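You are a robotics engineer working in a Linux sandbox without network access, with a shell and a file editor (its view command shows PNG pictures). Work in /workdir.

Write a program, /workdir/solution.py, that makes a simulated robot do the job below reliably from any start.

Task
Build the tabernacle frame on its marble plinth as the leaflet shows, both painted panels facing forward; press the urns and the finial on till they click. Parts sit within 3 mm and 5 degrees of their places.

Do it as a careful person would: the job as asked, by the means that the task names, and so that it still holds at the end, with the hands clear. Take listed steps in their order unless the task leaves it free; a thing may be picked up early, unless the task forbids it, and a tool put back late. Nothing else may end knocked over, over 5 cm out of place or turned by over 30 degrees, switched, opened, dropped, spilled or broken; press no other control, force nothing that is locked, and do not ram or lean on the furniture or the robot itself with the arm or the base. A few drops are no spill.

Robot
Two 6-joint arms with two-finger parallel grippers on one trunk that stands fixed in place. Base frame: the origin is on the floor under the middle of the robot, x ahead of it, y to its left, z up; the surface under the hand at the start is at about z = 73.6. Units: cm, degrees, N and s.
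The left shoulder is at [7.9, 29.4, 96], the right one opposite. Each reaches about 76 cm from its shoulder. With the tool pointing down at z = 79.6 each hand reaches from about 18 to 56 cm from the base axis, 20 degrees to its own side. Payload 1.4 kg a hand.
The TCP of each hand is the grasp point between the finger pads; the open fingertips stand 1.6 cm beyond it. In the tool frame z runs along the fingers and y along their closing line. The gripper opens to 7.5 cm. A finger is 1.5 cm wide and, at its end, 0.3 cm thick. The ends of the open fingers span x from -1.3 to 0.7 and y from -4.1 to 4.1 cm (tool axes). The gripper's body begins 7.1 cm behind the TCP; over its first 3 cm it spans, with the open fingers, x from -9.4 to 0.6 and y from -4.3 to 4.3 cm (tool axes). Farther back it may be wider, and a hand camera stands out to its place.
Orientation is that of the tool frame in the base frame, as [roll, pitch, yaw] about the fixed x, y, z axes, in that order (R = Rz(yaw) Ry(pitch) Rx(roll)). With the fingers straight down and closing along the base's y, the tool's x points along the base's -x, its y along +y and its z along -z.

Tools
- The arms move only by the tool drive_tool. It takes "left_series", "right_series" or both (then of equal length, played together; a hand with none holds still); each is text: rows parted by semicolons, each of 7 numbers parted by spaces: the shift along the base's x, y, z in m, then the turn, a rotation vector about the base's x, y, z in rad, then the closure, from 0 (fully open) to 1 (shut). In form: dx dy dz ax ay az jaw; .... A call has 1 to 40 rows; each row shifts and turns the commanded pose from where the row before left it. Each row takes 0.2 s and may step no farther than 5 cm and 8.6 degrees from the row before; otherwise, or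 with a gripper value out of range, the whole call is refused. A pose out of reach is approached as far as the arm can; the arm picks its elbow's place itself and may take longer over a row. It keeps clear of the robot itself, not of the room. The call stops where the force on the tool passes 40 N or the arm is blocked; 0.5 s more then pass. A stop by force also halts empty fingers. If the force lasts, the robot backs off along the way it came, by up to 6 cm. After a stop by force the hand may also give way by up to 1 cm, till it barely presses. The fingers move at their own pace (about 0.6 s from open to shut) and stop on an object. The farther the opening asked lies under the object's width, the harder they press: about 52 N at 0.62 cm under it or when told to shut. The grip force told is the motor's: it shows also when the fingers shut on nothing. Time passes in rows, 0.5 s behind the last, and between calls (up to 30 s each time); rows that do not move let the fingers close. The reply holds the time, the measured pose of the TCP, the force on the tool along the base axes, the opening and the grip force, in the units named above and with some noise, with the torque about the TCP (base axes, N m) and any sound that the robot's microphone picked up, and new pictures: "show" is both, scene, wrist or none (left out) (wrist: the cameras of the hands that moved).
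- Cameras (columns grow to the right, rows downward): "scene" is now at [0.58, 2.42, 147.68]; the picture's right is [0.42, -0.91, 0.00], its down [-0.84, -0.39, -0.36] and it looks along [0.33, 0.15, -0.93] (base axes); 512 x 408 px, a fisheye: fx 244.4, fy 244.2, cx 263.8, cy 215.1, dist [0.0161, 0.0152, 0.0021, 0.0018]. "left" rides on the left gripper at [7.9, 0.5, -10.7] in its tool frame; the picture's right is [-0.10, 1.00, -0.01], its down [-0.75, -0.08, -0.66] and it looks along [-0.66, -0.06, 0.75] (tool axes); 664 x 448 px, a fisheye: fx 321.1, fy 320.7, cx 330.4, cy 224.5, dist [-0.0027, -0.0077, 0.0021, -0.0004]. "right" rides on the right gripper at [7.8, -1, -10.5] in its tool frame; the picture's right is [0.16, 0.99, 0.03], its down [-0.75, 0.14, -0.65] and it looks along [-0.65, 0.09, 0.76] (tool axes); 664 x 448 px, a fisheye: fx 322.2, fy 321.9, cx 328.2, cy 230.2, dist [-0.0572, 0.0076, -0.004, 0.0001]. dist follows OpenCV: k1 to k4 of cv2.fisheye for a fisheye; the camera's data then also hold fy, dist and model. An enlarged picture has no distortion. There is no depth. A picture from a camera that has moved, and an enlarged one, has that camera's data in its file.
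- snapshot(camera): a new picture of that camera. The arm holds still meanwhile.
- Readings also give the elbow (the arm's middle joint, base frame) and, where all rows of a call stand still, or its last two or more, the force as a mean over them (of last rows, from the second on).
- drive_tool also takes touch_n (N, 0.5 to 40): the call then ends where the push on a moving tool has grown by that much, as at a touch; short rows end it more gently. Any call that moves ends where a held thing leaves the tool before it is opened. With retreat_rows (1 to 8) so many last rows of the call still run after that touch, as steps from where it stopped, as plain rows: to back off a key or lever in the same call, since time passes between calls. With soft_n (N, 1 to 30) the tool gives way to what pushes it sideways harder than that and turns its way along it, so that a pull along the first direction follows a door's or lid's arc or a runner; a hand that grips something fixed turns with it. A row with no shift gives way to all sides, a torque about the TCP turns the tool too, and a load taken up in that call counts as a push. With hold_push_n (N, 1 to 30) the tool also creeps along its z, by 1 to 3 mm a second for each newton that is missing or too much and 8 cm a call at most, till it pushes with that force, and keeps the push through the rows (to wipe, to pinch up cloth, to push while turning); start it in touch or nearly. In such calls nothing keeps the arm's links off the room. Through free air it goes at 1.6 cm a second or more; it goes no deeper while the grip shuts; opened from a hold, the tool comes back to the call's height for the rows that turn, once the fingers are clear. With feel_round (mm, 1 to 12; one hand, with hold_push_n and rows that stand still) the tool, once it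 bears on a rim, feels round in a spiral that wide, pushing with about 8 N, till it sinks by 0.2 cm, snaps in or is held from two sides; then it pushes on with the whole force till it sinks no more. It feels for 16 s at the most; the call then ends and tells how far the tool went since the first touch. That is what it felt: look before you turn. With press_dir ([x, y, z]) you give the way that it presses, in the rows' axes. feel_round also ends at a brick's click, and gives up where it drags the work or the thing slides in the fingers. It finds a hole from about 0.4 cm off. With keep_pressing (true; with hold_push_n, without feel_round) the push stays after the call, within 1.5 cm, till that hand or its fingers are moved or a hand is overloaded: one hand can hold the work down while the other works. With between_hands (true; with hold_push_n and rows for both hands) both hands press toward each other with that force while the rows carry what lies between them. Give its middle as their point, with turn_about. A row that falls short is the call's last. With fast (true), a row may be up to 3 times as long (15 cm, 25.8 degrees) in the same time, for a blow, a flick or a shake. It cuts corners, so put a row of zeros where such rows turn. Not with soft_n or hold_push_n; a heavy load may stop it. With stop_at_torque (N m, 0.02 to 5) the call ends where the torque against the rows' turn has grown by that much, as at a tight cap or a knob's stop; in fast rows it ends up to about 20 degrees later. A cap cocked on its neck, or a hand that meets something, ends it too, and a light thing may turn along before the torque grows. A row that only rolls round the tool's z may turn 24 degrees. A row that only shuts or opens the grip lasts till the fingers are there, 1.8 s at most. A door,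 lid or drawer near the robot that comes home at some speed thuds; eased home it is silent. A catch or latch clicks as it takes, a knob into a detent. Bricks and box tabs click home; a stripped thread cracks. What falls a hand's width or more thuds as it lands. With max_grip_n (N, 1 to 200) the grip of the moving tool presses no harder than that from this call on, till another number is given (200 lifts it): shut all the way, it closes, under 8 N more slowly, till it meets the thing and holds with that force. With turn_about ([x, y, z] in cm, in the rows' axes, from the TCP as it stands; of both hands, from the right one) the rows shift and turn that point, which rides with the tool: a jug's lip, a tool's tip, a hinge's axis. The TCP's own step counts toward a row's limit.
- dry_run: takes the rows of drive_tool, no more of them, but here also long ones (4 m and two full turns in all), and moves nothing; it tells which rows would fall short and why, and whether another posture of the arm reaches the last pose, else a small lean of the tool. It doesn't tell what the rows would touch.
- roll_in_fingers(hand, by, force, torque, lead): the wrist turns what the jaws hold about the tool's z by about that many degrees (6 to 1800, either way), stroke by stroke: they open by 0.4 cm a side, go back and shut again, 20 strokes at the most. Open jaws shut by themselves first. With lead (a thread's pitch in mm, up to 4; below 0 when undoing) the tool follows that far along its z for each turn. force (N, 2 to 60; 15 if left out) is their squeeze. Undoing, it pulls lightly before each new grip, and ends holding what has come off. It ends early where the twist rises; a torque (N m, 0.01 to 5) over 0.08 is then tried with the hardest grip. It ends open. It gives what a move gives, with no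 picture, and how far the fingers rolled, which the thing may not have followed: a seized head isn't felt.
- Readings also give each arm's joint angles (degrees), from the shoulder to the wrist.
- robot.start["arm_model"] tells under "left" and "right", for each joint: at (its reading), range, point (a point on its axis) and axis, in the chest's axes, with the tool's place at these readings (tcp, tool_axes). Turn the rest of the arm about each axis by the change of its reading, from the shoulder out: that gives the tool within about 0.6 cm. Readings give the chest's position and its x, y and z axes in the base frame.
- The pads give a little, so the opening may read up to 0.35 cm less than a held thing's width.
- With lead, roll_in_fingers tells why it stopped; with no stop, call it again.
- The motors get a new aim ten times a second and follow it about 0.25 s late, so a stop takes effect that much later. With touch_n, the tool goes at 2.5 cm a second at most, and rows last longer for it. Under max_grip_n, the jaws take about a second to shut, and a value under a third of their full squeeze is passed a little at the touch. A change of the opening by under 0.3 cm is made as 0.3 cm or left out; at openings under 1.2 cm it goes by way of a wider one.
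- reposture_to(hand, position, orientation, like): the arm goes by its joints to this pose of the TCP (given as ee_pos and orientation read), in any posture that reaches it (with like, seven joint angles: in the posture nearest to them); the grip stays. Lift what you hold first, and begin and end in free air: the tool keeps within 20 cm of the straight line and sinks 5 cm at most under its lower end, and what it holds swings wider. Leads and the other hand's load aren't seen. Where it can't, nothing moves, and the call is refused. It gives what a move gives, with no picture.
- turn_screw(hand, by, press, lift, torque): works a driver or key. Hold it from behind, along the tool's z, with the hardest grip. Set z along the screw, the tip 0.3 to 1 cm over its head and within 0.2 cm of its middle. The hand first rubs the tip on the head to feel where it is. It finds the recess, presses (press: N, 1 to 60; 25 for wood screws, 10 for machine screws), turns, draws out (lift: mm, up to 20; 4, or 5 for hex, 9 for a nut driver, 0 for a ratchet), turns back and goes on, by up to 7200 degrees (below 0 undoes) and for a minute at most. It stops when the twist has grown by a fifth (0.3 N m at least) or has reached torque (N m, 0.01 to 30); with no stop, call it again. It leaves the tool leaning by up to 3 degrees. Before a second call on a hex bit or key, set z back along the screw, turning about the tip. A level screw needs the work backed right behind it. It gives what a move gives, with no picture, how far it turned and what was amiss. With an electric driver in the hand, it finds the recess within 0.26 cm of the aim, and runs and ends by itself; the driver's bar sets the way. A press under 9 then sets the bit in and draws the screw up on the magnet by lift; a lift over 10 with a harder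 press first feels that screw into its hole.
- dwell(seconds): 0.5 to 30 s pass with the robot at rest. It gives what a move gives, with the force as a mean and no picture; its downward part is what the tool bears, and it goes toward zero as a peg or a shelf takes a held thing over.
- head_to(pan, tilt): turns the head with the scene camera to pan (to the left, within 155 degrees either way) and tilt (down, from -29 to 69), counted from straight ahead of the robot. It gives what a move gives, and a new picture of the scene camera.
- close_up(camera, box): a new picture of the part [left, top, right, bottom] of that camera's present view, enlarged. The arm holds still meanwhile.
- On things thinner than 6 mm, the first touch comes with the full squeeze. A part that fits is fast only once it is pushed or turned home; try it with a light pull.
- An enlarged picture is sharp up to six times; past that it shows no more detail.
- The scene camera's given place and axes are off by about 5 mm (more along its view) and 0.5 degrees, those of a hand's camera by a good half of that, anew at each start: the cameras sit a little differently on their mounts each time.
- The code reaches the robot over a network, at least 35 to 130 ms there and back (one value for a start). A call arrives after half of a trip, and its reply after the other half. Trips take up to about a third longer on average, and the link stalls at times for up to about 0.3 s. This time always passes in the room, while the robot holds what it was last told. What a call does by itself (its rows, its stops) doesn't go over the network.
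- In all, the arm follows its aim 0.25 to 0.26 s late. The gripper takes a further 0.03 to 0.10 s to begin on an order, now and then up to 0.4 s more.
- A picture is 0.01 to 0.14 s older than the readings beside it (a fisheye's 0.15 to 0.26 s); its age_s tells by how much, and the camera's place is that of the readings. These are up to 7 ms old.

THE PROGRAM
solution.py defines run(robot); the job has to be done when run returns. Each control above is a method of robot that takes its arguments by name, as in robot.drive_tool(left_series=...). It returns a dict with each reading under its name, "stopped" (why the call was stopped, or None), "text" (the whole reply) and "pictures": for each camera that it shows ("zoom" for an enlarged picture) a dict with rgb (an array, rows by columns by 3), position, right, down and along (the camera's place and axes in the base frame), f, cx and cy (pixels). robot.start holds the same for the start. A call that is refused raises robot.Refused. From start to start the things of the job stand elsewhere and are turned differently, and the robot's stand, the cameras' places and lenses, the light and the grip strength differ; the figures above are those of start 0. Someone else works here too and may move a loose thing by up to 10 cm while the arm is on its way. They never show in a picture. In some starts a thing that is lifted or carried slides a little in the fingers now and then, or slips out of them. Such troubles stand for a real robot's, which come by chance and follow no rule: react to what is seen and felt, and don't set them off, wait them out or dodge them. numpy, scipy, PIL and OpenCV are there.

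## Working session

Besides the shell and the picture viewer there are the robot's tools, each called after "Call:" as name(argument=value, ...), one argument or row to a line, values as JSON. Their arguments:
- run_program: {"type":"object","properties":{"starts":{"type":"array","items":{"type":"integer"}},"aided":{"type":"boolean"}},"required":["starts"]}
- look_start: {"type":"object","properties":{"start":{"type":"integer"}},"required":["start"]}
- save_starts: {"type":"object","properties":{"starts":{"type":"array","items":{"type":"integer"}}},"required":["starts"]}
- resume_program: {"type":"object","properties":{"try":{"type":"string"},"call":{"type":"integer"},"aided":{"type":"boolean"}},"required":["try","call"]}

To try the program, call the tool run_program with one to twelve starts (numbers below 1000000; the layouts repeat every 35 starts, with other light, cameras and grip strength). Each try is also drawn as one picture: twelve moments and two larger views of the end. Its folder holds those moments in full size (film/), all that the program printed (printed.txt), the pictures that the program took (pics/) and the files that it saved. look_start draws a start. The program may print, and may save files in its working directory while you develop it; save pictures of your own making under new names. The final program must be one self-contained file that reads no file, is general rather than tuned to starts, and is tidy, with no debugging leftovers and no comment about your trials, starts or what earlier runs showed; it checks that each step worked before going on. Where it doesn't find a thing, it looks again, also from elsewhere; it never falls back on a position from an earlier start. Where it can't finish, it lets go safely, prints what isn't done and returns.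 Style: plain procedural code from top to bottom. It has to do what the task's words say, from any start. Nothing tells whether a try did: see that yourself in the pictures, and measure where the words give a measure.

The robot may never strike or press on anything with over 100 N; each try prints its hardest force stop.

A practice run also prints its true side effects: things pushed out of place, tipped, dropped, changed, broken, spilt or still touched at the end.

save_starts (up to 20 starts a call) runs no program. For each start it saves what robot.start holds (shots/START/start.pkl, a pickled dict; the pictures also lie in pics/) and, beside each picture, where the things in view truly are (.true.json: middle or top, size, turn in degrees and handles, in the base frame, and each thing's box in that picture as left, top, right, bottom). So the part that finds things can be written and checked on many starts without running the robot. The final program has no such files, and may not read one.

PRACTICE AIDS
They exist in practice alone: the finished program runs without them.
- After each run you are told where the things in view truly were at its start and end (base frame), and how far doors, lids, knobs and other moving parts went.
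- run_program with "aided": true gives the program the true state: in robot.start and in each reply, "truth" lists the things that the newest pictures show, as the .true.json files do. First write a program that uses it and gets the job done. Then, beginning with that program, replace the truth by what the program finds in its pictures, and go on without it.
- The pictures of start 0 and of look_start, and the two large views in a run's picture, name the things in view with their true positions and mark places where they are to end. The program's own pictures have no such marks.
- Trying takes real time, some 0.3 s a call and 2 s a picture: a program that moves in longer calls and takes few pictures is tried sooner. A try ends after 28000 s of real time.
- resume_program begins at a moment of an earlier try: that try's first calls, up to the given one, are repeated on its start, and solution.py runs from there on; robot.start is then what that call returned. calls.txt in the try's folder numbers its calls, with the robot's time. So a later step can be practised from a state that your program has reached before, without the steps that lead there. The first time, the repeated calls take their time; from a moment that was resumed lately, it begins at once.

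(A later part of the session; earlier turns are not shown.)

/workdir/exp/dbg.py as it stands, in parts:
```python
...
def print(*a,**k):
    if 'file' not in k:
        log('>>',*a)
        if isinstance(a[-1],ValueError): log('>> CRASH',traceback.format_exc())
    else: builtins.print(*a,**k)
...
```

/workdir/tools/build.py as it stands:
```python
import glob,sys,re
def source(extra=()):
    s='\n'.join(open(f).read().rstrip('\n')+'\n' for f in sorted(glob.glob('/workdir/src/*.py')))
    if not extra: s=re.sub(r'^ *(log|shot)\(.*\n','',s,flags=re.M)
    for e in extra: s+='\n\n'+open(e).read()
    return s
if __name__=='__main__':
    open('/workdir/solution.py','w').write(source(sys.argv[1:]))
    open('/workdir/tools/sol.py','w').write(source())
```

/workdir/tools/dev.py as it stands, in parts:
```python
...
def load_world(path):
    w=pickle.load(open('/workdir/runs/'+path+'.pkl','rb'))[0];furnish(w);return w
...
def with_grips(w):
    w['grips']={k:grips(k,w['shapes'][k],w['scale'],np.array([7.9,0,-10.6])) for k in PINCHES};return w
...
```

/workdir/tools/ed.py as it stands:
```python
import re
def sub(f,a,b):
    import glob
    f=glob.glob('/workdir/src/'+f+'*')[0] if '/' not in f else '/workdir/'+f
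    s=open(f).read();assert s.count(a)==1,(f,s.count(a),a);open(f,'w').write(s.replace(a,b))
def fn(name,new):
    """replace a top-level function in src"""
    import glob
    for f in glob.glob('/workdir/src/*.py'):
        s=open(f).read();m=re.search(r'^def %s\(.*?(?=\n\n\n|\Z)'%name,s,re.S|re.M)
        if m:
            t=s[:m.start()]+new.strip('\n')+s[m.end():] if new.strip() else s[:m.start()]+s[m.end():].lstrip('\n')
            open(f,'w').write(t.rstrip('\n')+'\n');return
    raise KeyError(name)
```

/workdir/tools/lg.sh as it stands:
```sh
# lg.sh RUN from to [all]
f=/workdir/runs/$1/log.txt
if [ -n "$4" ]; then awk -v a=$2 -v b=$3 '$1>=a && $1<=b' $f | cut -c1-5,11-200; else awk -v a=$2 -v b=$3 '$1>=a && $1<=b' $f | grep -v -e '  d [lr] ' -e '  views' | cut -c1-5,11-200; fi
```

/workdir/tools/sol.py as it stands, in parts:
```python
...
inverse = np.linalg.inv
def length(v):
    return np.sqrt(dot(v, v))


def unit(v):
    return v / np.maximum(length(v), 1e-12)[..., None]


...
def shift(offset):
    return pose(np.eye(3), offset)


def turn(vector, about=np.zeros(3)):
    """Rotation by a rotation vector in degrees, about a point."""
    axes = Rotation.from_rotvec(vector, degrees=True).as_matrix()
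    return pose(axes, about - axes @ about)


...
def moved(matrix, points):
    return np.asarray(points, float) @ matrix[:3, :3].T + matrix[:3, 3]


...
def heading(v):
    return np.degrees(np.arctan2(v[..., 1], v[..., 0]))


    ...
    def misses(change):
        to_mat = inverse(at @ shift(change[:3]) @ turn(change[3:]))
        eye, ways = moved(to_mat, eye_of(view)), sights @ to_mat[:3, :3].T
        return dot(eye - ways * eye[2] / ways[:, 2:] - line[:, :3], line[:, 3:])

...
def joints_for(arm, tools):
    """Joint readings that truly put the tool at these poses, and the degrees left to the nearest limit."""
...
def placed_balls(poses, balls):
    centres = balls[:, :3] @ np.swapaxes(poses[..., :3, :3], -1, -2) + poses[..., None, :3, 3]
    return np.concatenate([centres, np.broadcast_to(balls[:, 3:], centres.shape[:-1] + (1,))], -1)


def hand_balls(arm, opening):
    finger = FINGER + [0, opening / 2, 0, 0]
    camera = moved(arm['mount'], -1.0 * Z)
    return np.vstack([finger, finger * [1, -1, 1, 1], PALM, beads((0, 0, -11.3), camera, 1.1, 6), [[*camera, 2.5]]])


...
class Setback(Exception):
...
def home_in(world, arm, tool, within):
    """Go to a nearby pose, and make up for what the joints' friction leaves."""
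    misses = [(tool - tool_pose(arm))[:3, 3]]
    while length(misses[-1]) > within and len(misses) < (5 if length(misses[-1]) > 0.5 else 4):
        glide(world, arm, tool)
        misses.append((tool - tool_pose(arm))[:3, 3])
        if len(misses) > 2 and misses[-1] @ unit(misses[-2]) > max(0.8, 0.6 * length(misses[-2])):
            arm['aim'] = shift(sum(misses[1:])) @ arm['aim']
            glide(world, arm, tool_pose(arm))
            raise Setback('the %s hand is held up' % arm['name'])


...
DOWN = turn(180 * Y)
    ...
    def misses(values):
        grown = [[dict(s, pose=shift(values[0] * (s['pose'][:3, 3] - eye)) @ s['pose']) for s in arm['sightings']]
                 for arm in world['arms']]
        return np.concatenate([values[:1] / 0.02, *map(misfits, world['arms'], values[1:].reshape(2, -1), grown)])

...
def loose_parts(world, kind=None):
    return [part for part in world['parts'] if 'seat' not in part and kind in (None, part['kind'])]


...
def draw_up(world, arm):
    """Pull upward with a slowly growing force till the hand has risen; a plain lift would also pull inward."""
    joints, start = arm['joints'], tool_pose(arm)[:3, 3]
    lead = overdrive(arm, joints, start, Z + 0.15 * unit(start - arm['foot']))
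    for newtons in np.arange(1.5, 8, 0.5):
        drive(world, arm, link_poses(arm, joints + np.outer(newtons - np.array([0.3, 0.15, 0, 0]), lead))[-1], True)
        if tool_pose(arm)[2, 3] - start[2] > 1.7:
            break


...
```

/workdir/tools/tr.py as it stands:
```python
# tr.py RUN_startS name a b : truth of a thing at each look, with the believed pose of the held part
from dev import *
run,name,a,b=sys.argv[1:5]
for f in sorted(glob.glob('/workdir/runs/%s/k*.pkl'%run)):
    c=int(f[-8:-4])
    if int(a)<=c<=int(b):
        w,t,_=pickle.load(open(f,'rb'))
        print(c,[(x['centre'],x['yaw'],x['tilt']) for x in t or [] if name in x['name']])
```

```bash
cd /workdir; python tools/sum.py 040 | grep -v -e END -e 'Not done' | cut -c1-200; for d in runs/040_start*; do echo $d $(grep ' draw ' $d/log.txt | tail -3 | cut -c16-60); done
```

```text
040_start20: {12 miss capital} {50 miss capital} {52 miss } +apron/l(80 m0.96 s0.5) apron/l
040_start38: {12 miss } +apron/l(59 m0.96 s0.5) apron/r
040_start41: {12 miss finial} {49 miss finial} {51 miss } apron/l(73 m0.93 s0.4)
040_start48: {12 miss } apron/l(64 m0.95 s0.3)***~
040_start50: {12 miss } +apron/l
   [51 Setback: the left hand is held up] {62 miss } +apron/l apron/l~
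040_start55: {12 miss capital} {51 miss capital} {53 miss } +apron/l
   [80 Setback: the left hand is held up](85 m0.92 s0.8) {106 miss } +apron/l apron/l
040_start58: {12 miss pedestal} {51 miss pedestal} {53 miss } +apron/l(79 m0.89 s0.4) apron/l
040_start66: {12 miss base} {49 miss base} {51 miss } +apron/r apron/l(93 m0.96 s0.3)**
runs/040_start20 draw 6.0 [ 0.13 -0.25 0.58] 0.85 draw 6.5 [ 0.13 -0.3 0.69] 0.85 draw 7.0 [ 2.76 -1.16 5.08] 0.68
runs/040_start38 draw 3.0 [ 0. -0.21 0.35] 0.75 draw 3.5 [ 0.15 -0.29 0.77] 0.83 draw 4.0 [ 1.36 -0.91 2.86] 0.68
runs/040_start41 draw 4.0 [ 0.05 -0.01 0.2 ] 0.7 draw 4.5 [ 0.01 -0.02 0.21] 0.7 draw 5.0 [ 1.71 -0.56 1.97] 0.7
runs/040_start48 draw 3.0 [ 0.18 -0.18 0.7 ] 0.83 draw 3.5 [ 0.16 -0.23 0.83] 0.83 draw 4.0 [ 1.4 -0.62 2.48] 0.75
runs/040_start50 draw 6.5 [-0.02 -0.1 0.46] 0.82 draw 7.0 [0.05 0.05 0.76] 0.82 draw 7.5 [ 2.88 -1.11 5.84] 0.7
runs/040_start55 draw 4.5 [ 0.09 -0.38 1.57] 0.81 draw 5.0 [ 0.13 -0.41 1.66] 0.79 draw 5.5 [ 0.13 -0.39 1.73] 0.77
runs/040_start58 draw 6.0 [ 0.35 -0.4 1.69] 0.81 draw 6.5 [ 0.22 -0.37 1.62] 0.81 draw 7.0 [ 0.29 -0.39 1.78] 0.79
runs/040_start66
```

```bash
cd /workdir/tools; f(){ bash lg.sh $1 $2 $3 all | grep -v -e ' T 4 ' -e views | cut -c1-135; python tr.py $1 apron $2 $3; }; f 040_start50 40 52; f 040_start55 58 83; f 040_start41 57 73
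```

```text
  40        d r F 48 [-11.66 -11.87  46.31] miss [ 0.15 -0.03  0.01] 0.8 [ 0. -1. -2.] [ 17. -34.  74.  51.  91.  -0.] 
  40  dump apron
  41        d l F 26 [ 28.37 -11.86 -51.3 ] miss [0.15 0.03 0.39] 0.6 [-1.  1.  1.] [ 17.  33. 117. -31.  87.  21.] 
  42    look left [ 17.  33. 117. -32.  87.  21.] m0.88 d0.08 a0.12
  42  == apron 34 left False w0.8 tilt 31 30
  43        d l F 38 [ 6.6   0.01 -2.85] miss [-0.2  -0.17 -0.27] 0.5 [-4.  0.  1.] [  6.  68.  48.  48.  61. 105.] 
  44    look left [  6.  68.  48.  48.  61. 105.] m0.94 d0.18 a0.09
  45        d l F 4 [0.27 0.3  0.33] miss [0.01 0.01 0.01] 0.4 [-8.  0.  1.] [  6.  68.  47.  49.  61. 105.] 
  46        d l F 8 [ 0.74 -2.01 -3.51] miss [0.12 0.23 0.2 ] 0.4 [-10.   1.   1.] [  8.  75.  41.  47.  61. 107.] 
  47    look left [  8.  76.  40.  47.  61. 107.] m0.94 d0.16 a0.20
  48        d l F 4 [-0.18 -0.64 -0.52] miss [0.1  0.1  0.24] 0.5 [0. 0. 1.] [  8.  75.  41.  46.  61. 108.] 
  49        d l F 4 [-0.1  -0.1  -0.24] miss [ 0.01 -0.05 -0.23] 0.4 [-8.  1.  1.] [  8.  77.  38.  48.  61. 107.] 
  50        d l F 4 [-0.01  0.05  0.23] miss [-0.31 -0.01 -0.87] 0.9 [ 1.  0. -1.] [  8.  77.  40.  47.  61. 107.] 
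  51        d l F 4 [-0.2   0.05 -0.85] miss [ 0.13  0.02 -0.16] 0.5 [ 4. -0.  1.] [  8.  77.  41.  46.  61. 107.] 
  51  >> Setback: the left hand is held up
42 [([63.3, 9.6, 76.4], 90.0, 0)]
44 [([63.3, 9.6, 76.4], 90.0, 0)]
47 [([63.3, 9.6, 76.4], 90.0, 0)]
  58    look left [  7.  70.  45.  48.  42. -72.] m0.81 d0.58 a0.37
  59        d l F 4 [-0.16 -0.55  0.18] miss [ 0.03  0.01 -0.56] 0.2 [ 2.  1. -0.] [  7.  70.  47.  46.  42. -71.] 
  60        d l F 4 [-0.03 -0.01  0.56] miss [-0.05  0.06 -0.21] 0.3 [ 1. -0. -1.] [  7.  69.  47.  46.  42. -71.] 
  61        d l F 8 [ 0.69 -3.14 -2.39] miss [ 0.17 -0.07  0.91] 1.0 [-4.  1.  2.] [ 10.  73.  44.  41.  43. -66.] 
  62        d l F 4 [-0.17  0.07 -0.91] miss [-0.1  -0.01 -0.07] 0.3 [-2.  1.  0.] [ 11.  74.  44.  41.  44. -66.] 
  63    look left [ 11.  74.  44.  42.  44. -66.] m0.71 d0.58 a0.47
  64        d l F 4 [ 0.11 -0.35 -0.12] miss [-0.13  0.04 -0.19] 0.4 [-5.  1.  1.] [ 11.  74.  44.  41.  44. -66.] 
  65        d l F 4 [ 0.13 -0.04  0.19] miss [ 0.18 -0.06  0.22] 0.2 [-7.  1.  1.] [ 11.  75.  41.  43.  44. -66.] 
  66        d l F 4 [-0.18  0.06 -0.22] miss [-0.07  0.06 -0.6 ] 0.2 [ 4. -0. -0.] [ 11.  75.  43.  41.  44. -66.] 
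  67        d l F 4 [ 0.07 -0.06  0.6 ] miss [-0.23  0.07 -0.43] 0.7 [ 0.  0. -1.] [ 11.  75.  42.  42.  44. -66.] 
  68        d l F 3 [0. 0. 0.] miss [ 0.02 -0.02  0.16] 0.8 [ 4.  0. -0.] [ 11.  74.  43.  41.  44. -67.] 
  69      draw 1.5 [-0.01 -0.01  0.11] 1.1
  70      draw 2.0 [ 0.01 -0.02  0.11] 1.1
  71      draw 2.5 [ 0.02 -0.01  0.15] 1.1
  72      draw 3.0 [ 0.02 -0.03  0.15] 1.12
  73      draw 3.5 [-0.02 -0.05  0.42] 1.1
  74      draw 4.0 [ 0.17 -0.37  1.51] 0.84
  75      draw 4.5 [ 0.09 -0.38  1.57] 0.81
  76      draw 5.0 [ 0.13 -0.41  1.66] 0.79
  77      draw 5.5 [ 0.13 -0.39  1.73] 0.77
  78        d l F 6 [-2.17  0.65 -0.89] miss [-0.12  0.06 -1.62] 0.8 [ 2.  0. -4.] [ 11.  73.  43.  44.  43. -68.] 
  79        d l F 5 [ 0.12 -0.06  1.62] miss [-0.02  0.21 -1.03] 1.4 [-0.  1. -5.] [ 11.  73.  41.  46.  43. -68.] 
  80        d l F 6 [-0.11  0.28 -2.66] miss [ 0.29 -0.11  0.68] 1.8 [-3.  0.  1.] [ 11.  71.  43.  43.  42. -66.] 
  80  >> Setback: the left hand is held up
  81        d l F 4 [-0.  0. -0.] miss [ 0. -0.  0.] 0.0 [-1. -0.  1.] [ 11.  71.  43.  43.  42. -66.] 
  82        d l F 6 [-0.01  0.01  2.5 ] miss [-0.34  0.05 -1.14] 1.1 [-0. -0. -2.] [ 11.  70.  42.  46.  42. -66.] 
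  83        d l F 5 [ 0.34 -0.05  1.14] miss [ 0.06 -0.11  0.38] 0.4 [-2. -0. -0.] [ 11.  69.  41.  46.  42. -66.] 
58 [([61.7, 10.4, 75.8], 87.0, 0)]
63 [([61.7, 10.4, 75.8], 87.0, 0)]
  57    look left [ 12.  65.  41.  62.  93. 102.] m0.92 d0.08 a0.20
  58        d l F 7 [ 1.01 -0.07 -3.81] miss [-0.21 -0.05  0.31] 0.4 [-6.  1.  1.] [ 12.  70.  40.  59.  93. 103.] 
  59    look left [ 12.  70.  40.  59.  93. 103.] m0.94 d0.05 a0.12
  60        d l F 4 [ 0.28  0.05 -0.71] miss [ 0.02 -0.02  0.05] 0.4 [-6.  1.  1.] [ 12.  71.  38.  59.  93. 103.] 
  61        d l F 3 [0. 0. 0.] miss [-0.31  0.03 -0.47] 1.2 [0. 0. 0.] [ 12.  72.  37.  60.  93. 103.] 
  62      draw 1.5 [0.04 0.05 0.09] 0.72
  63      draw 2.0 [0.04 0.06 0.11] 0.72
  64      draw 2.5 [-0.02 -0.05  0.08] 0.72
  65      draw 3.0 [0.06 0.03 0.16] 0.72
  66      draw 3.5 [ 0.04 -0.01  0.16] 0.72
  67      draw 4.0 [ 0.05 -0.01  0.2 ] 0.7
  68      draw 4.5 [ 0.01 -0.02  0.21] 0.7
  69      draw 5.0 [ 1.71 -0.56  1.97] 0.7
  70        d l F 4 [-0.33  0.16  0.68] miss [ 0.37 -0.02 -0.14] 1.1 [ 1.  0. -0.] [ 12.  71.  33.  60.  92. 103.] 
  71        d l F 3 [0. 0. 0.] miss [0. 0. 0.] 0.0 [-1.  0. -1.] [ 12.  71.  33.  60.  92. 103.] 
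  72    look left [ 12.  71.  33.  61.  92. 103.] m0.94 d0.07 a0.13
  73    held apron m0.93 [ 0.07 -0.06 -0.41] [-0.03  0.48 -0.45] w 0.7
57 [([61.8, 14.3, 76.8], 91.0, 0)]
59 [([61.8, 14.3, 76.8], 91.0, 0)]
72 [([63.8, 13.7, 80.6], 92.0, 14)]
```

```bash
cd /workdir/tools && cat > e.py <<'EOF'
from ed import *
sub('65',"if len(misses) > 2 and misses[-1] @ unit(misses[-2]) > max(0.8, 0.6 * length(misses[-2])):",
 "before, after = length(misses[-2]), misses[-1] @ unit(misses[-2])\n        if len(misses) > 2 and min(before, after) > max(0.8, 0.6 * before):")
sub('85',"np.arange(1.5, 8, 0.5)","np.arange(1.5, 9, 0.5)")
sub('85',"- start[2] > 1.7:","- start[2] > 2.7:")
EOF
python e.py; ls ../runs/040_start58/w*; cat > t.py <<'EOF'
from dev import *
w=with_grips(load_world('040_start58/w0127'));arm=w['arms'][1]
p=max(loose_parts(w,'pedestal'),key=lambda p:p['pose'][0,3]);c=p['pose'][:3,3];print(c,length((c-arm['foot'])[:2]),w['scale'],arm['links'],arm['tip'],arm['crook'],moved(inverse(w['mat']['pose']),c),arm['errors'][:12])
hand=hand_balls(arm,2.8);h=heading(c-arm['foot'])
for roll in (0,20,37,60,90):
  for pitch in (55,60,65,70,75,80):
    out=[]
    for d in np.arange(-6,6,.1):
        t=shift(c+4.3*w['scale']*Z)@turn(h*Z)@shift(d*X)@turn(-pitch*Y)@DOWN@turn(roll*Z)@shift(-1.0*Z)
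        j,r=joints_for(arm,t)
        if r>0: out=(d,j)
    b=placed_balls(t,hand);low=(b[:,2]-b[:,3]-c[2]);print(roll,pitch,'spare %.1f'%out[0] if out else None,out[1].round() if out else '','floor gap %.1f (ball %d of %d)'%(low.min(),low.argmin(),len(low)))
EOF
python t.py
```

```text
../runs/040_start58/w0053.pkl
../runs/040_start58/w0091.pkl
../runs/040_start58/w0127.pkl
[ 79.38 -27.49  74.16] 73.42322432382234 0.9546338259365365 [np.float64(2.0002499843769534), np.float64(26.39826320044559), np.float64(25.217061684502422), np.float64(7.398654178354769)] [ 4.4  -0.01 16.63] 13.77409752174384 [35.7  12.66 -0.  ] [ 2.37 -1.15 -0.9  -0.02 -0.45 -0.16 -0.64 -0.87  0.5   5.45 -0.33  2.77]
0 55 spare 0.3 [ 4. 84. 23. 12. 91. -2.] floor gap 1.6 (ball 104 of 105)
0 60 spare 1.8 [ 4. 86. 23.  5. 91. -2.] floor gap 0.2 (ball 104 of 105)
0 65 spare 3.1 [ 4. 88. 23. -2. 91. -2.] floor gap -1.1 (ball 104 of 105)
0 70 spare 4.2 [ 4. 90. 22. -9. 91. -2.] floor gap -2.4 (ball 104 of 105)
0 75 spare 5.0 [  4.  92.  23. -16.  91.  -2.] floor gap -3.7 (ball 104 of 105)
0 80 spare 5.6 [  4.  95.  22. -23.  91.  -3.] floor gap -4.9 (ball 104 of 105)
20 55 spare 0.5 [ 3. 85. 22. 12. 90. 17.] floor gap 1.7 (ball 104 of 105)
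20 60 spare 1.9 [ 3. 86. 24.  4. 90. 17.] floor gap 0.4 (ball 104 of 105)
20 65 spare 3.2 [ 3. 88. 23. -3. 90. 17.] floor gap -0.9 (ball 104 of 105)
20 70 spare 4.2 [  3.  90.  24. -10.  90.  17.] floor gap -2.2 (ball 104 of 105)
20 75 spare 5.0 [  3.  92.  24. -17.  90.  17.] floor gap -3.5 (ball 104 of 105)
20 80 spare 5.6 [  3.  95.  22. -24.  90.  17.] floor gap -4.7 (ball 104 of 105)
37 55 spare 0.8 [ 1. 85. 23. 11. 89. 33.] floor gap 2.6 (ball 104 of 105)
37 60 spare 2.2 [ 1. 87. 24.  4. 89. 34.] floor gap 1.3 (ball 104 of 105)
37 65 spare 3.4 [ 1. 89. 24. -3. 89. 34.] floor gap 0.0 (ball 104 of 105)
37 70 spare 4.4 [  1.  91.  23. -10.  89.  34.] floor gap -1.2 (ball 104 of 105)
37 75 spare 5.1 [  1.  93.  23. -18.  89.  34.] floor gap -2.5 (ball 104 of 105)
37 80 spare 5.6 [  1.  96.  22. -24.  89.  34.] floor gap -3.7 (ball 104 of 105)
60 55 spare 1.5 [ 0. 86. 23.  9. 88. 56.] floor gap 2.3 (ball 43 of 105)
60 60 spare 2.8 [ 0. 88. 23.  3. 88. 56.] floor gap 2.3 (ball 43 of 105)
60 65 spare 3.9 [ 0. 91. 22. -4. 88. 56.] floor gap 2.2 (ball 104 of 105)
60 70 spare 4.7 [  0.  93.  22. -11.  88.  56.] floor gap 1.0 (ball 104 of 105)
60 75 spare 5.2 [  0.  94.  24. -19.  88.  57.] floor gap -0.2 (ball 104 of 105)
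60 80 spare 5.5 [  0.  97.  23. -26.  88.  57.] floor gap -1.3 (ball 104 of 105)
90 55 spare 2.7 [-0. 88. 23.  8. 88. 85.] floor gap 2.3 (ball 40 of 105)
90 60 spare 3.7 [-0. 90. 24.  0. 88. 86.] floor gap 2.3 (ball 40 of 105)
90 65 spare 4.5 [-0. 92. 24. -7. 88. 86.] floor gap 2.0 (ball 68 of 105)
90 70 spare 5.1 [ -0.  95.  23. -14.  87.  86.] floor gap 1.5 (ball 68 of 105)
90 75 spare 5.4 [ -0.  97.  22. -21.  87.  86.] floor gap 1.1 (ball 68 of 105)
90 80 spare 5.4 [ -0. 100.  22. -28.  87.  87.] floor gap 0.7 (ball 68 of 105)
```

```bash
cd /workdir && cat exp/e3.py && cat src/80_plan.py
```

```text
RESUME=None
_run=run
def run(robot):
    if RESUME:
        w=restore(robot,RESUME);build(w);withdraw(w)
    else: _run(Spy(robot));w=DBG['world']
    log('open',open_seats(w))
    dump(w,'w%04d'%DBG['calls'])
STOP='pedestal'
_work_left=work_left
def carry_on(w,unsure,_c=carry_on):
    if STOP and open_seats(w)[0][0]==STOP: raise Stop()
    _c(w,unsure)
class Stop(Exception): pass
def build(w,_b=build):
    try: _b(w)
    except Stop: pass
_get_bearings=get_bearings
def get_bearings(w,*a): DBG['world']=w;return _get_bearings(w,*a)

# ---------------------------------------------------------------- choosing grips

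# The leaflet's steps after the plinth: kind, place along the plinth, height of its foot,
# and how far it slides down onto its seat.
STEPS = [[('apron', 0, 1.4, 0.6)], [('pedestal', end * SPAN, 2, 1.2) for end in ENDS], [('sill', 0, 5, 2)],
         [('base', end * SPAN, 6.2, 0.8) for end in ENDS], [('column', end * SPAN, 7.8, 0.9) for end in ENDS],
         [('landscape', 0, 5.4, 0.8)], [('capital', end * SPAN, 17, 2.5) for end in ENDS], [('frieze', 0, 18.6, 0.9)],
         [('cornice', 0, 20.8, 1.9)], [('pediment', 0, 21.8, 0.8)],
         [('finial', 0, 25.4, 0.9)], [('urn', end * URN_SPAN, 21.8, 0.9) for end in ENDS]]

# A capital is let go this far up its peg, as the landscape leaves the fingers no room lower down.
SLIDE = {'capital': 1.1}

ONE_WAY, TWO_WAYS, FOUR_WAYS, ALL_ROUND = ([yaw * Z for yaw in range(0, 360, step)] for step in (360, 180, 90, 30))

# Where the fingers can pinch each kind: x, z, the height of the face below, the width,
# the turns of the closing line from y, and how much less that pinch is liked.
PINCHES = {
    'apron': [(x, 2.5, 0, 0.8, TWO_WAYS, abs(x) / 3) for x in (0, -3.8, 3.8)],
    'landscape': [(x, z, 0, 1, TWO_WAYS, abs(x) / 3) for x in (0, -3.8, 3.8) for z in (11.7, 8)],
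    'sill': [(x, 0.6, 0, 5.2, TWO_WAYS if x else ONE_WAY, x / 2) for x in (0, 4, 8)],
    'cornice': [(x, 0.55, 0, 5.6, TWO_WAYS if x else ONE_WAY, x / 2) for x in (0, 4, 8)]
    + [(TENON_SPAN, 1.45, 1, 0.8, FOUR_WAYS, 10)],
    'frieze': [(x, 1.2, 0, 3.8, TWO_WAYS if x else ONE_WAY, x / 2) for x in (0, 3.5, 7)]
    + [(URN_SPAN, 3.1, 2.2, 0.8, ALL_ROUND, 20)],
    'pediment': [(0, 1.9, 0, 2.4, ONE_WAY, 0), (3, 1.3, 0, 2.4, TWO_WAYS, 1), (5.4, 0.6, 0, 2.4, TWO_WAYS, 20),
                 (0, 4.05, 3.6, 0.8, ALL_ROUND[:6], 12)],
    'column': [(0, z, 0, 2.12 - 0.03 * z, ONE_WAY, abs(z - 6) / 4) for z in (8, 6, 3.5)],
    'pedestal': [(0, 1.9, 0, 3.8, ONE_WAY, 0), (0, 3.9, 3, 0.8, [yaw * Z for yaw in range(0, 90, 15)], 5)],
    'capital': [(0, 1.2, 0, 3, ONE_WAY, 0)],
    'base': [(0, 0.6, 0, 3.04, ONE_WAY, 0), (0, 2.05, 1.6, 0.8, ONE_WAY, 8)],
    'urn': [(0, 2.2, 0, 2.38, ONE_WAY, 0), (0, 1.75, -9, 3.5, [90 * X, -90 * X], 8)],
    'finial': [(0, 1.4, 0, 2, ONE_WAY, 0), (0, 1.48, -9, 2.97, [90 * X, -90 * X], 8)],
}
SLOPES = [*range(-180, 180, 10), -55, -45, 45, 55]
PANELS, PRESSED = ('apron', 'landscape'), ('urn', 'finial')

# Some parts can be taken askew by up to three times these turns; they right themselves between the pads.
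SLANTS = {'apron': [3.5 * X, 4.5 * Z], 'landscape': [1.5 * X, 3 * Z], 'capital': [7 * Z], 'pedestal': [7 * Z],
          'base': [5.5 * X], 'pediment': [7 * Z], 'urn': [7 * X], 'finial': [7 * X]}
BACK_OFF, LIFT = 4.5, 3.5
HARDEST_PUSH = 30


def opening_for(width):
    return np.clip(1.15 * width + 1.1, 2.8, FULL_OPENING)


def grips(kind, form, scale, eye):
    """Tool poses in a part's frame, with their widths and costs; a column seen end on would not show its lean."""
    found, part = [], {'shape': form, 'pose': np.eye(4)}
    for x, z, ledge, width, spins, cost in PINCHES[kind]:
        shallow = z - ledge < 1
        slopes = [slope for slope in SLOPES if abs(slope) <= (0 if ledge < 0 else 60 if ledge else 180)]
        for spin, slope, short in itertools.product(spins, slopes, [1.25] if shallow else [0, 0.7, 1.25]):
            tool = shift([x * scale, 0, z * scale]) @ turn(spin) @ turn(slope * Y) @ DOWN @ shift(-short * Z)
            finger = placed_balls(tool, FINGER)
            too_low = max(ledge * scale + 0.15 - (finger[:, 2] - finger[:, 3]).min(), 0) if abs(slope) <= 50 else 0
            if too_low < 0.45 and gaps(placed_balls(tool, PALM), [part], 1).min() > 0.3:
                end_on = 12 * np.exp(-(angle(tool[:3, :3] @ eye, Z) / 17) ** 2) * (kind == 'column')
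                insecure = (short + too_low - 0.6 * shallow) ** 2
                found.append((shift(too_low * Z) @ tool, width * scale, cost + end_on + insecure))
    return [np.array(column) for column in zip(*found)]


def symmetries(kind):
    return hinge(0 * Z, 2, np.arange(0, 360, 360 / (FOLDS[kind] or 24)))


def approaches(tools):
    """The poses that a tool passes just before and after it grips or lets go."""
    return np.stack([tools, shift(LIFT / 2 * Z) @ tools, shift(LIFT * Z) @ tools,
                     tools @ shift(-BACK_OFF / 2 * Z), tools @ shift(-BACK_OFF * Z)], -3)


def tool_costs(arm, tools, opening, things, floor):
    """How awkward these tool poses are for an arm to grip or let go in; infinite where it cannot."""
    costs = np.full(len(tools), np.inf)
    hand = hand_balls(arm, opening)
    above_floor = (tools[:, 2, :3] @ hand[:, :3].T + tools[:, 2, 3:] - 1.2 * hand[:, 3]).min(1) > floor
    usable = np.flatnonzero(above_floor & (tools[:, 2, 2] < 0.2) & (np.abs(tools[:, 2, 1]) < 0.6))
    usable = usable[joints_for(arm, tools[usable])[1] > 2]
    joints, room = joints_for(arm, approaches(tools[usable]))
    room = np.minimum(room, 2 * wrist_reach(arm, joints) - 13).min(1)
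    usable, joints, room = usable[room > 2], joints[room > 2], room[room > 2]
    if len(usable):
        balls = arm_balls(arm, joints.reshape(-1, 6), opening)
        apart, margins = arm_gaps(arm, balls, things, 1.8), np.clip(0.25 * balls[:, 3:, 3], 0.1, 0.6)
        least, spare = (gap.reshape(len(usable), -1).min(1) for gap in (apart - margins / 2, apart - margins))
        sight, bend = tools[usable, :3, :3] @ -arm['mount'][:3, 3], joints[..., 2].min(1) - arm['crook']
        tight = np.where(least > 0, 2.5 * np.maximum(1.2 - spare, 0) ** 2 + 40 * np.maximum(-spare, 0), np.inf)
        strained = 16 * np.exp(-room / 4) + (np.maximum(30 - bend, 0) / 8) ** 2 + (joints[:, 0, 4] / 50 - 1.8) ** 2
        tilted = angle(sight, -Z) / 90 + (angle(tools[usable, :3, 2], -Z) / 55) ** 2 + 6 * np.abs(tools[usable, 2, 1])
        costs[usable] = tight + strained + tilted + 15 * np.maximum(unit(sight)[:, 2], 0)
    return costs


def grip_table(world, part, at, choices, slants=(), offsets=(0,)):
    """For each arm and each of the grips, its cost on a part in this pose, and the tool pose that has it."""
    upright, widths, _ = choices
    variants = []
    for offset, *counts in itertools.product(offsets, *[range(-3, 4)] * len(slants)):
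        askew = turn(counts @ np.reshape(slants, (-1, 3))) @ upright
        askew[:, :3, 3] = upright[:, :3, 3] + offset * askew[:, :3, 1]
        variants += [(at @ turned_round @ askew, sum(2 * abs(k) + k * k for k in counts) + 10 * abs(offset))
                     for turned_round in symmetries(part['kind'])]
    tools, extra = map(np.array, zip(*variants))
    mat = world['mat']
    floor = min(mat['pose'][2, 3], moved(at, part['shape']['corners'])[:, 2].min())
    things = obstacles(world, part, world['table'], mat if floor > mat['pose'][2, 3] - 0.1 else None)
    costs = np.zeros((2, *tools.shape[:2])) + extra[:, None]
    for (side, arm), width in itertools.product(enumerate(world['arms']), set(widths.round(1))):
        some = widths.round(1) == width
        batches = np.array_split(tools[:, some].reshape(-1, 4, 4), len(tools) * some.sum() // 4000 + 1)
        found = [tool_costs(arm, batch, opening_for(width), things, floor) for batch in batches]
        costs[side][:, some] += np.concatenate(found).reshape(len(tools), -1)
    return costs.min(1), tools[costs.argmin(1), np.arange(len(widths))]


def free_places(world, part, count, rests, shunned=()):
    """Poses in which a part can lie on the mat with room around it; those between the arms come first."""
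    form, mat = part['shape'], world['mat']
    spots = moved(mat['pose'], world['scale'] * np.mgrid[-46:47:2, -22:8:2, 0:1].reshape(3, -1).T)
    half = np.where(form['size'] == form['size'].max(), form['size'] / 2 - 1, 0)
    for rest in rests:
        folds = FOLDS[part['kind']] if abs(turn(rest)[2, 2]) > 0.99 else 1
        for yaw in np.arange(0, 360 / folds, 30) if folds else [0]:
            axes = (turn(yaw * Z) @ turn(rest))[:3, :3]
            balls = table((spots[:, None] + np.linspace(-half, half, 7) @ axes.T * [1, 1, 0]).reshape(-1, 3) + Z, 2)
            room = np.minimum(gaps(balls, without(blockers(world), part, mat), 6), -beyond_mat(world, balls[:, :3]).max(1))
            room = np.minimum(room, gaps(balls, shunned, 20) - 10).reshape(len(spots), -1).min(1)
            worth = np.where(room > 2, room - 0.4 * cdist(spots, [arm['foot'] for arm in world['arms']]).max(1), -np.inf)
            for _ in range(count):
                if np.isfinite(worth.max()):
                    spot = spots[worth.argmax()]
                    worth[length(spots - spot) < 13] = -np.inf
                    yield settled(world, form, axes, spot)


def pick_table(world, part):
    """The grip table of a part where it lies. Only in a tight spot is it taken off centre, or a panel askew."""
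    kind, slants = part['kind'], SLANTS.get(part['kind'], [])
    easy = grip_table(world, part, part['pose'], world['grips'][kind], [] if kind in PANELS else slants)
    if easy[0].min() < 6:
        return easy
    return grip_table(world, part, part['pose'], world['grips'][kind], slants, (-0.4, 0, 0.4))


def grudges(world, tools):
    """Added costs for tool poses like those that went wrong."""
    costs = np.zeros(tools.shape[:-2])
    for failed in world['failures']:
        apart = (tools - failed)[..., :3, :] / [0.5, 0.5, 0.5, 3]
        costs += 8 * np.exp(-(apart ** 2).sum((-2, -1)))
    return costs


def plan_move(world, part, goals):
    """The cheapest way to bring a part to one of the goals, by way of the mat if need be: its first carry."""
    choices = world['grips'][part['kind']]
    places = [part['pose'], *goals]
    tables = [pick_table(world, part)] + [grip_table(world, part, at, choices) for at in goals]
    if not goals or np.isinf(tables[0][0]).all() or all(np.isinf(costs).all() for costs, _ in tables[1:]):
        return None
    for count, rests, enough in ((0, [], 18), (2, [0 * X], 30), (5, RESTS[part['kind']], np.inf)):
        for at in free_places(world, part, count, rests):
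            places.append(at)
            tables.append(grip_table(world, part, at, choices))
        costs = np.array([costs + grudges(world, tools) + choices[2] / 2 + 3 for costs, tools in tables])
        carries = np.array([(row + costs).min((1, 2)) for row in costs])
        total, after, _ = dijkstra(np.where(np.isfinite(carries), carries, 0), indices=range(1, len(goals) + 1),
                                   return_predecessors=True, min_only=True)
        if total[0] < enough:
            both = costs[0] + costs[after[0]]
            side, grip = np.unravel_index(both.argmin(), both.shape)
            return {'part': part, 'cost': total[0], 'arm': world['arms'][side], 'width': choices[1][grip],
                    'tool': tables[0][1][side, grip], 'grip': choices[0][grip], 'final': after[0] <= len(goals),
                    'place': tables[after[0]][1][side, grip] @ inverse(choices[0][grip])}
    return None


def loose_parts(world, kind=None):
    return [part for part in world['parts'] if 'seat' not in part and kind in (None, part['kind'])]


def plan_aside(world, part, shunned):
    """A carry that takes a part well away from some things."""
    move = plan_move(world, part, list(free_places(world, part, 4, RESTS[part['kind']][:1], shunned)))
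    return move and dict(move, final=False)


def plan_clearing(world, part, goals, depth=2):
    """A carry that takes away a neighbour that keeps the hands from a part or from its goal."""
    ends = [dict(part, pose=at) for at in (part['pose'], *goals)]
    near = [other for other in without(loose_parts(world), part)
            if gaps(table(middle_of(other), other['shape']['radius']), ends, 13) < 12]
    for group in itertools.chain(*(itertools.combinations(near, count) for count in (1, 2, 3))):
        cleared = dict(world, parts=without(world['parts'], *group))
        tables = [pick_table(cleared, part)] + [grip_table(cleared, part, at, world['grips'][part['kind']]) for at in goals]
        if all(np.isfinite(costs).any() for costs, _ in tables):
            for other in group:
                move = plan_aside(world, other, ends) or (depth > 1 and plan_clearing(world, other, [], depth - 1))
                if move:
                    return move
    return None


def plan_rescue(world):
    """A carry that takes a part from where the rising frame would keep the hands from it."""
    plinth, seats = the_plinth(world), open_seats(world)
    for part in loose_parts(world):
        if not part.get('free') and length(middle_of(part) - middle_of(plinth)) < 28:
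            earlier = seats[:max(k for k, seat in enumerate(seats) if seat[0] == part['kind'])]
            frame = [{'shape': world['shapes'][seat[0]], 'pose': seat_pose(world, seat)} for seat in earlier]
            now, then = (pick_table(dict(world, parts=frame_parts(world) + more), part)[0].min() for more in ([], frame))
            part['free'] = not then > now + 6
            move = not part['free'] and plan_aside(world, part, [plinth])
            if move:
                return move
    return None


def plan_step(world, seat):
    """The next carry toward filling a seat."""
    parts, goal = loose_parts(world, seat[0]), shift(SLIDE.get(seat[0], 0) * Z) @ seat_pose(world, seat)
    for plan in (plan_move, plan_clearing):
        moves = list(filter(None, (plan(world, part, [goal]) for part in parts)))
        if moves:
            return min(moves, key=lambda move: move['cost'])
    raise Setback('no hand can bring the %s to its seat' % seat[0])


def plan_press(world, part):
    """The arm and the tool pose in which the joints bend least under a push on a seated part."""
    tools, widths, _ = world['grips'][part['kind']]
    lowest = (placed_balls(tools, FINGER) @ [0, 0, 1, -1]).min(1)
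    tools = tools[(widths == widths[0]) & (lowest > 0.65) & (lowest < 1.4)]
    tools = np.vstack(part['pose'] @ symmetries(part['kind'])[:, None] @ tools)
    options = []
    for arm in world['arms']:
        joints = joints_for(arm, tools)[0]
        lead = HARDEST_PUSH * overdrive(arm, joints, part['pose'][:3, 3])
        beyond = np.maximum(joints + lead - arm['limits'][:, 1] + 2, 0).max(1)
        costs = tool_costs(arm, tools, opening_for(widths[0]), obstacles(world, part), 0)
        costs += np.abs(lead[:, 3:]).max(1) / 2 + beyond + grudges(world, tools)
        options.append((-costs.min(), arm, tools[costs.argmin()], widths[0]))
    if np.isinf(best(options)[0]):
        raise Setback('no hand can press the %s' % part['kind'])
    return best(options)[1:]
```

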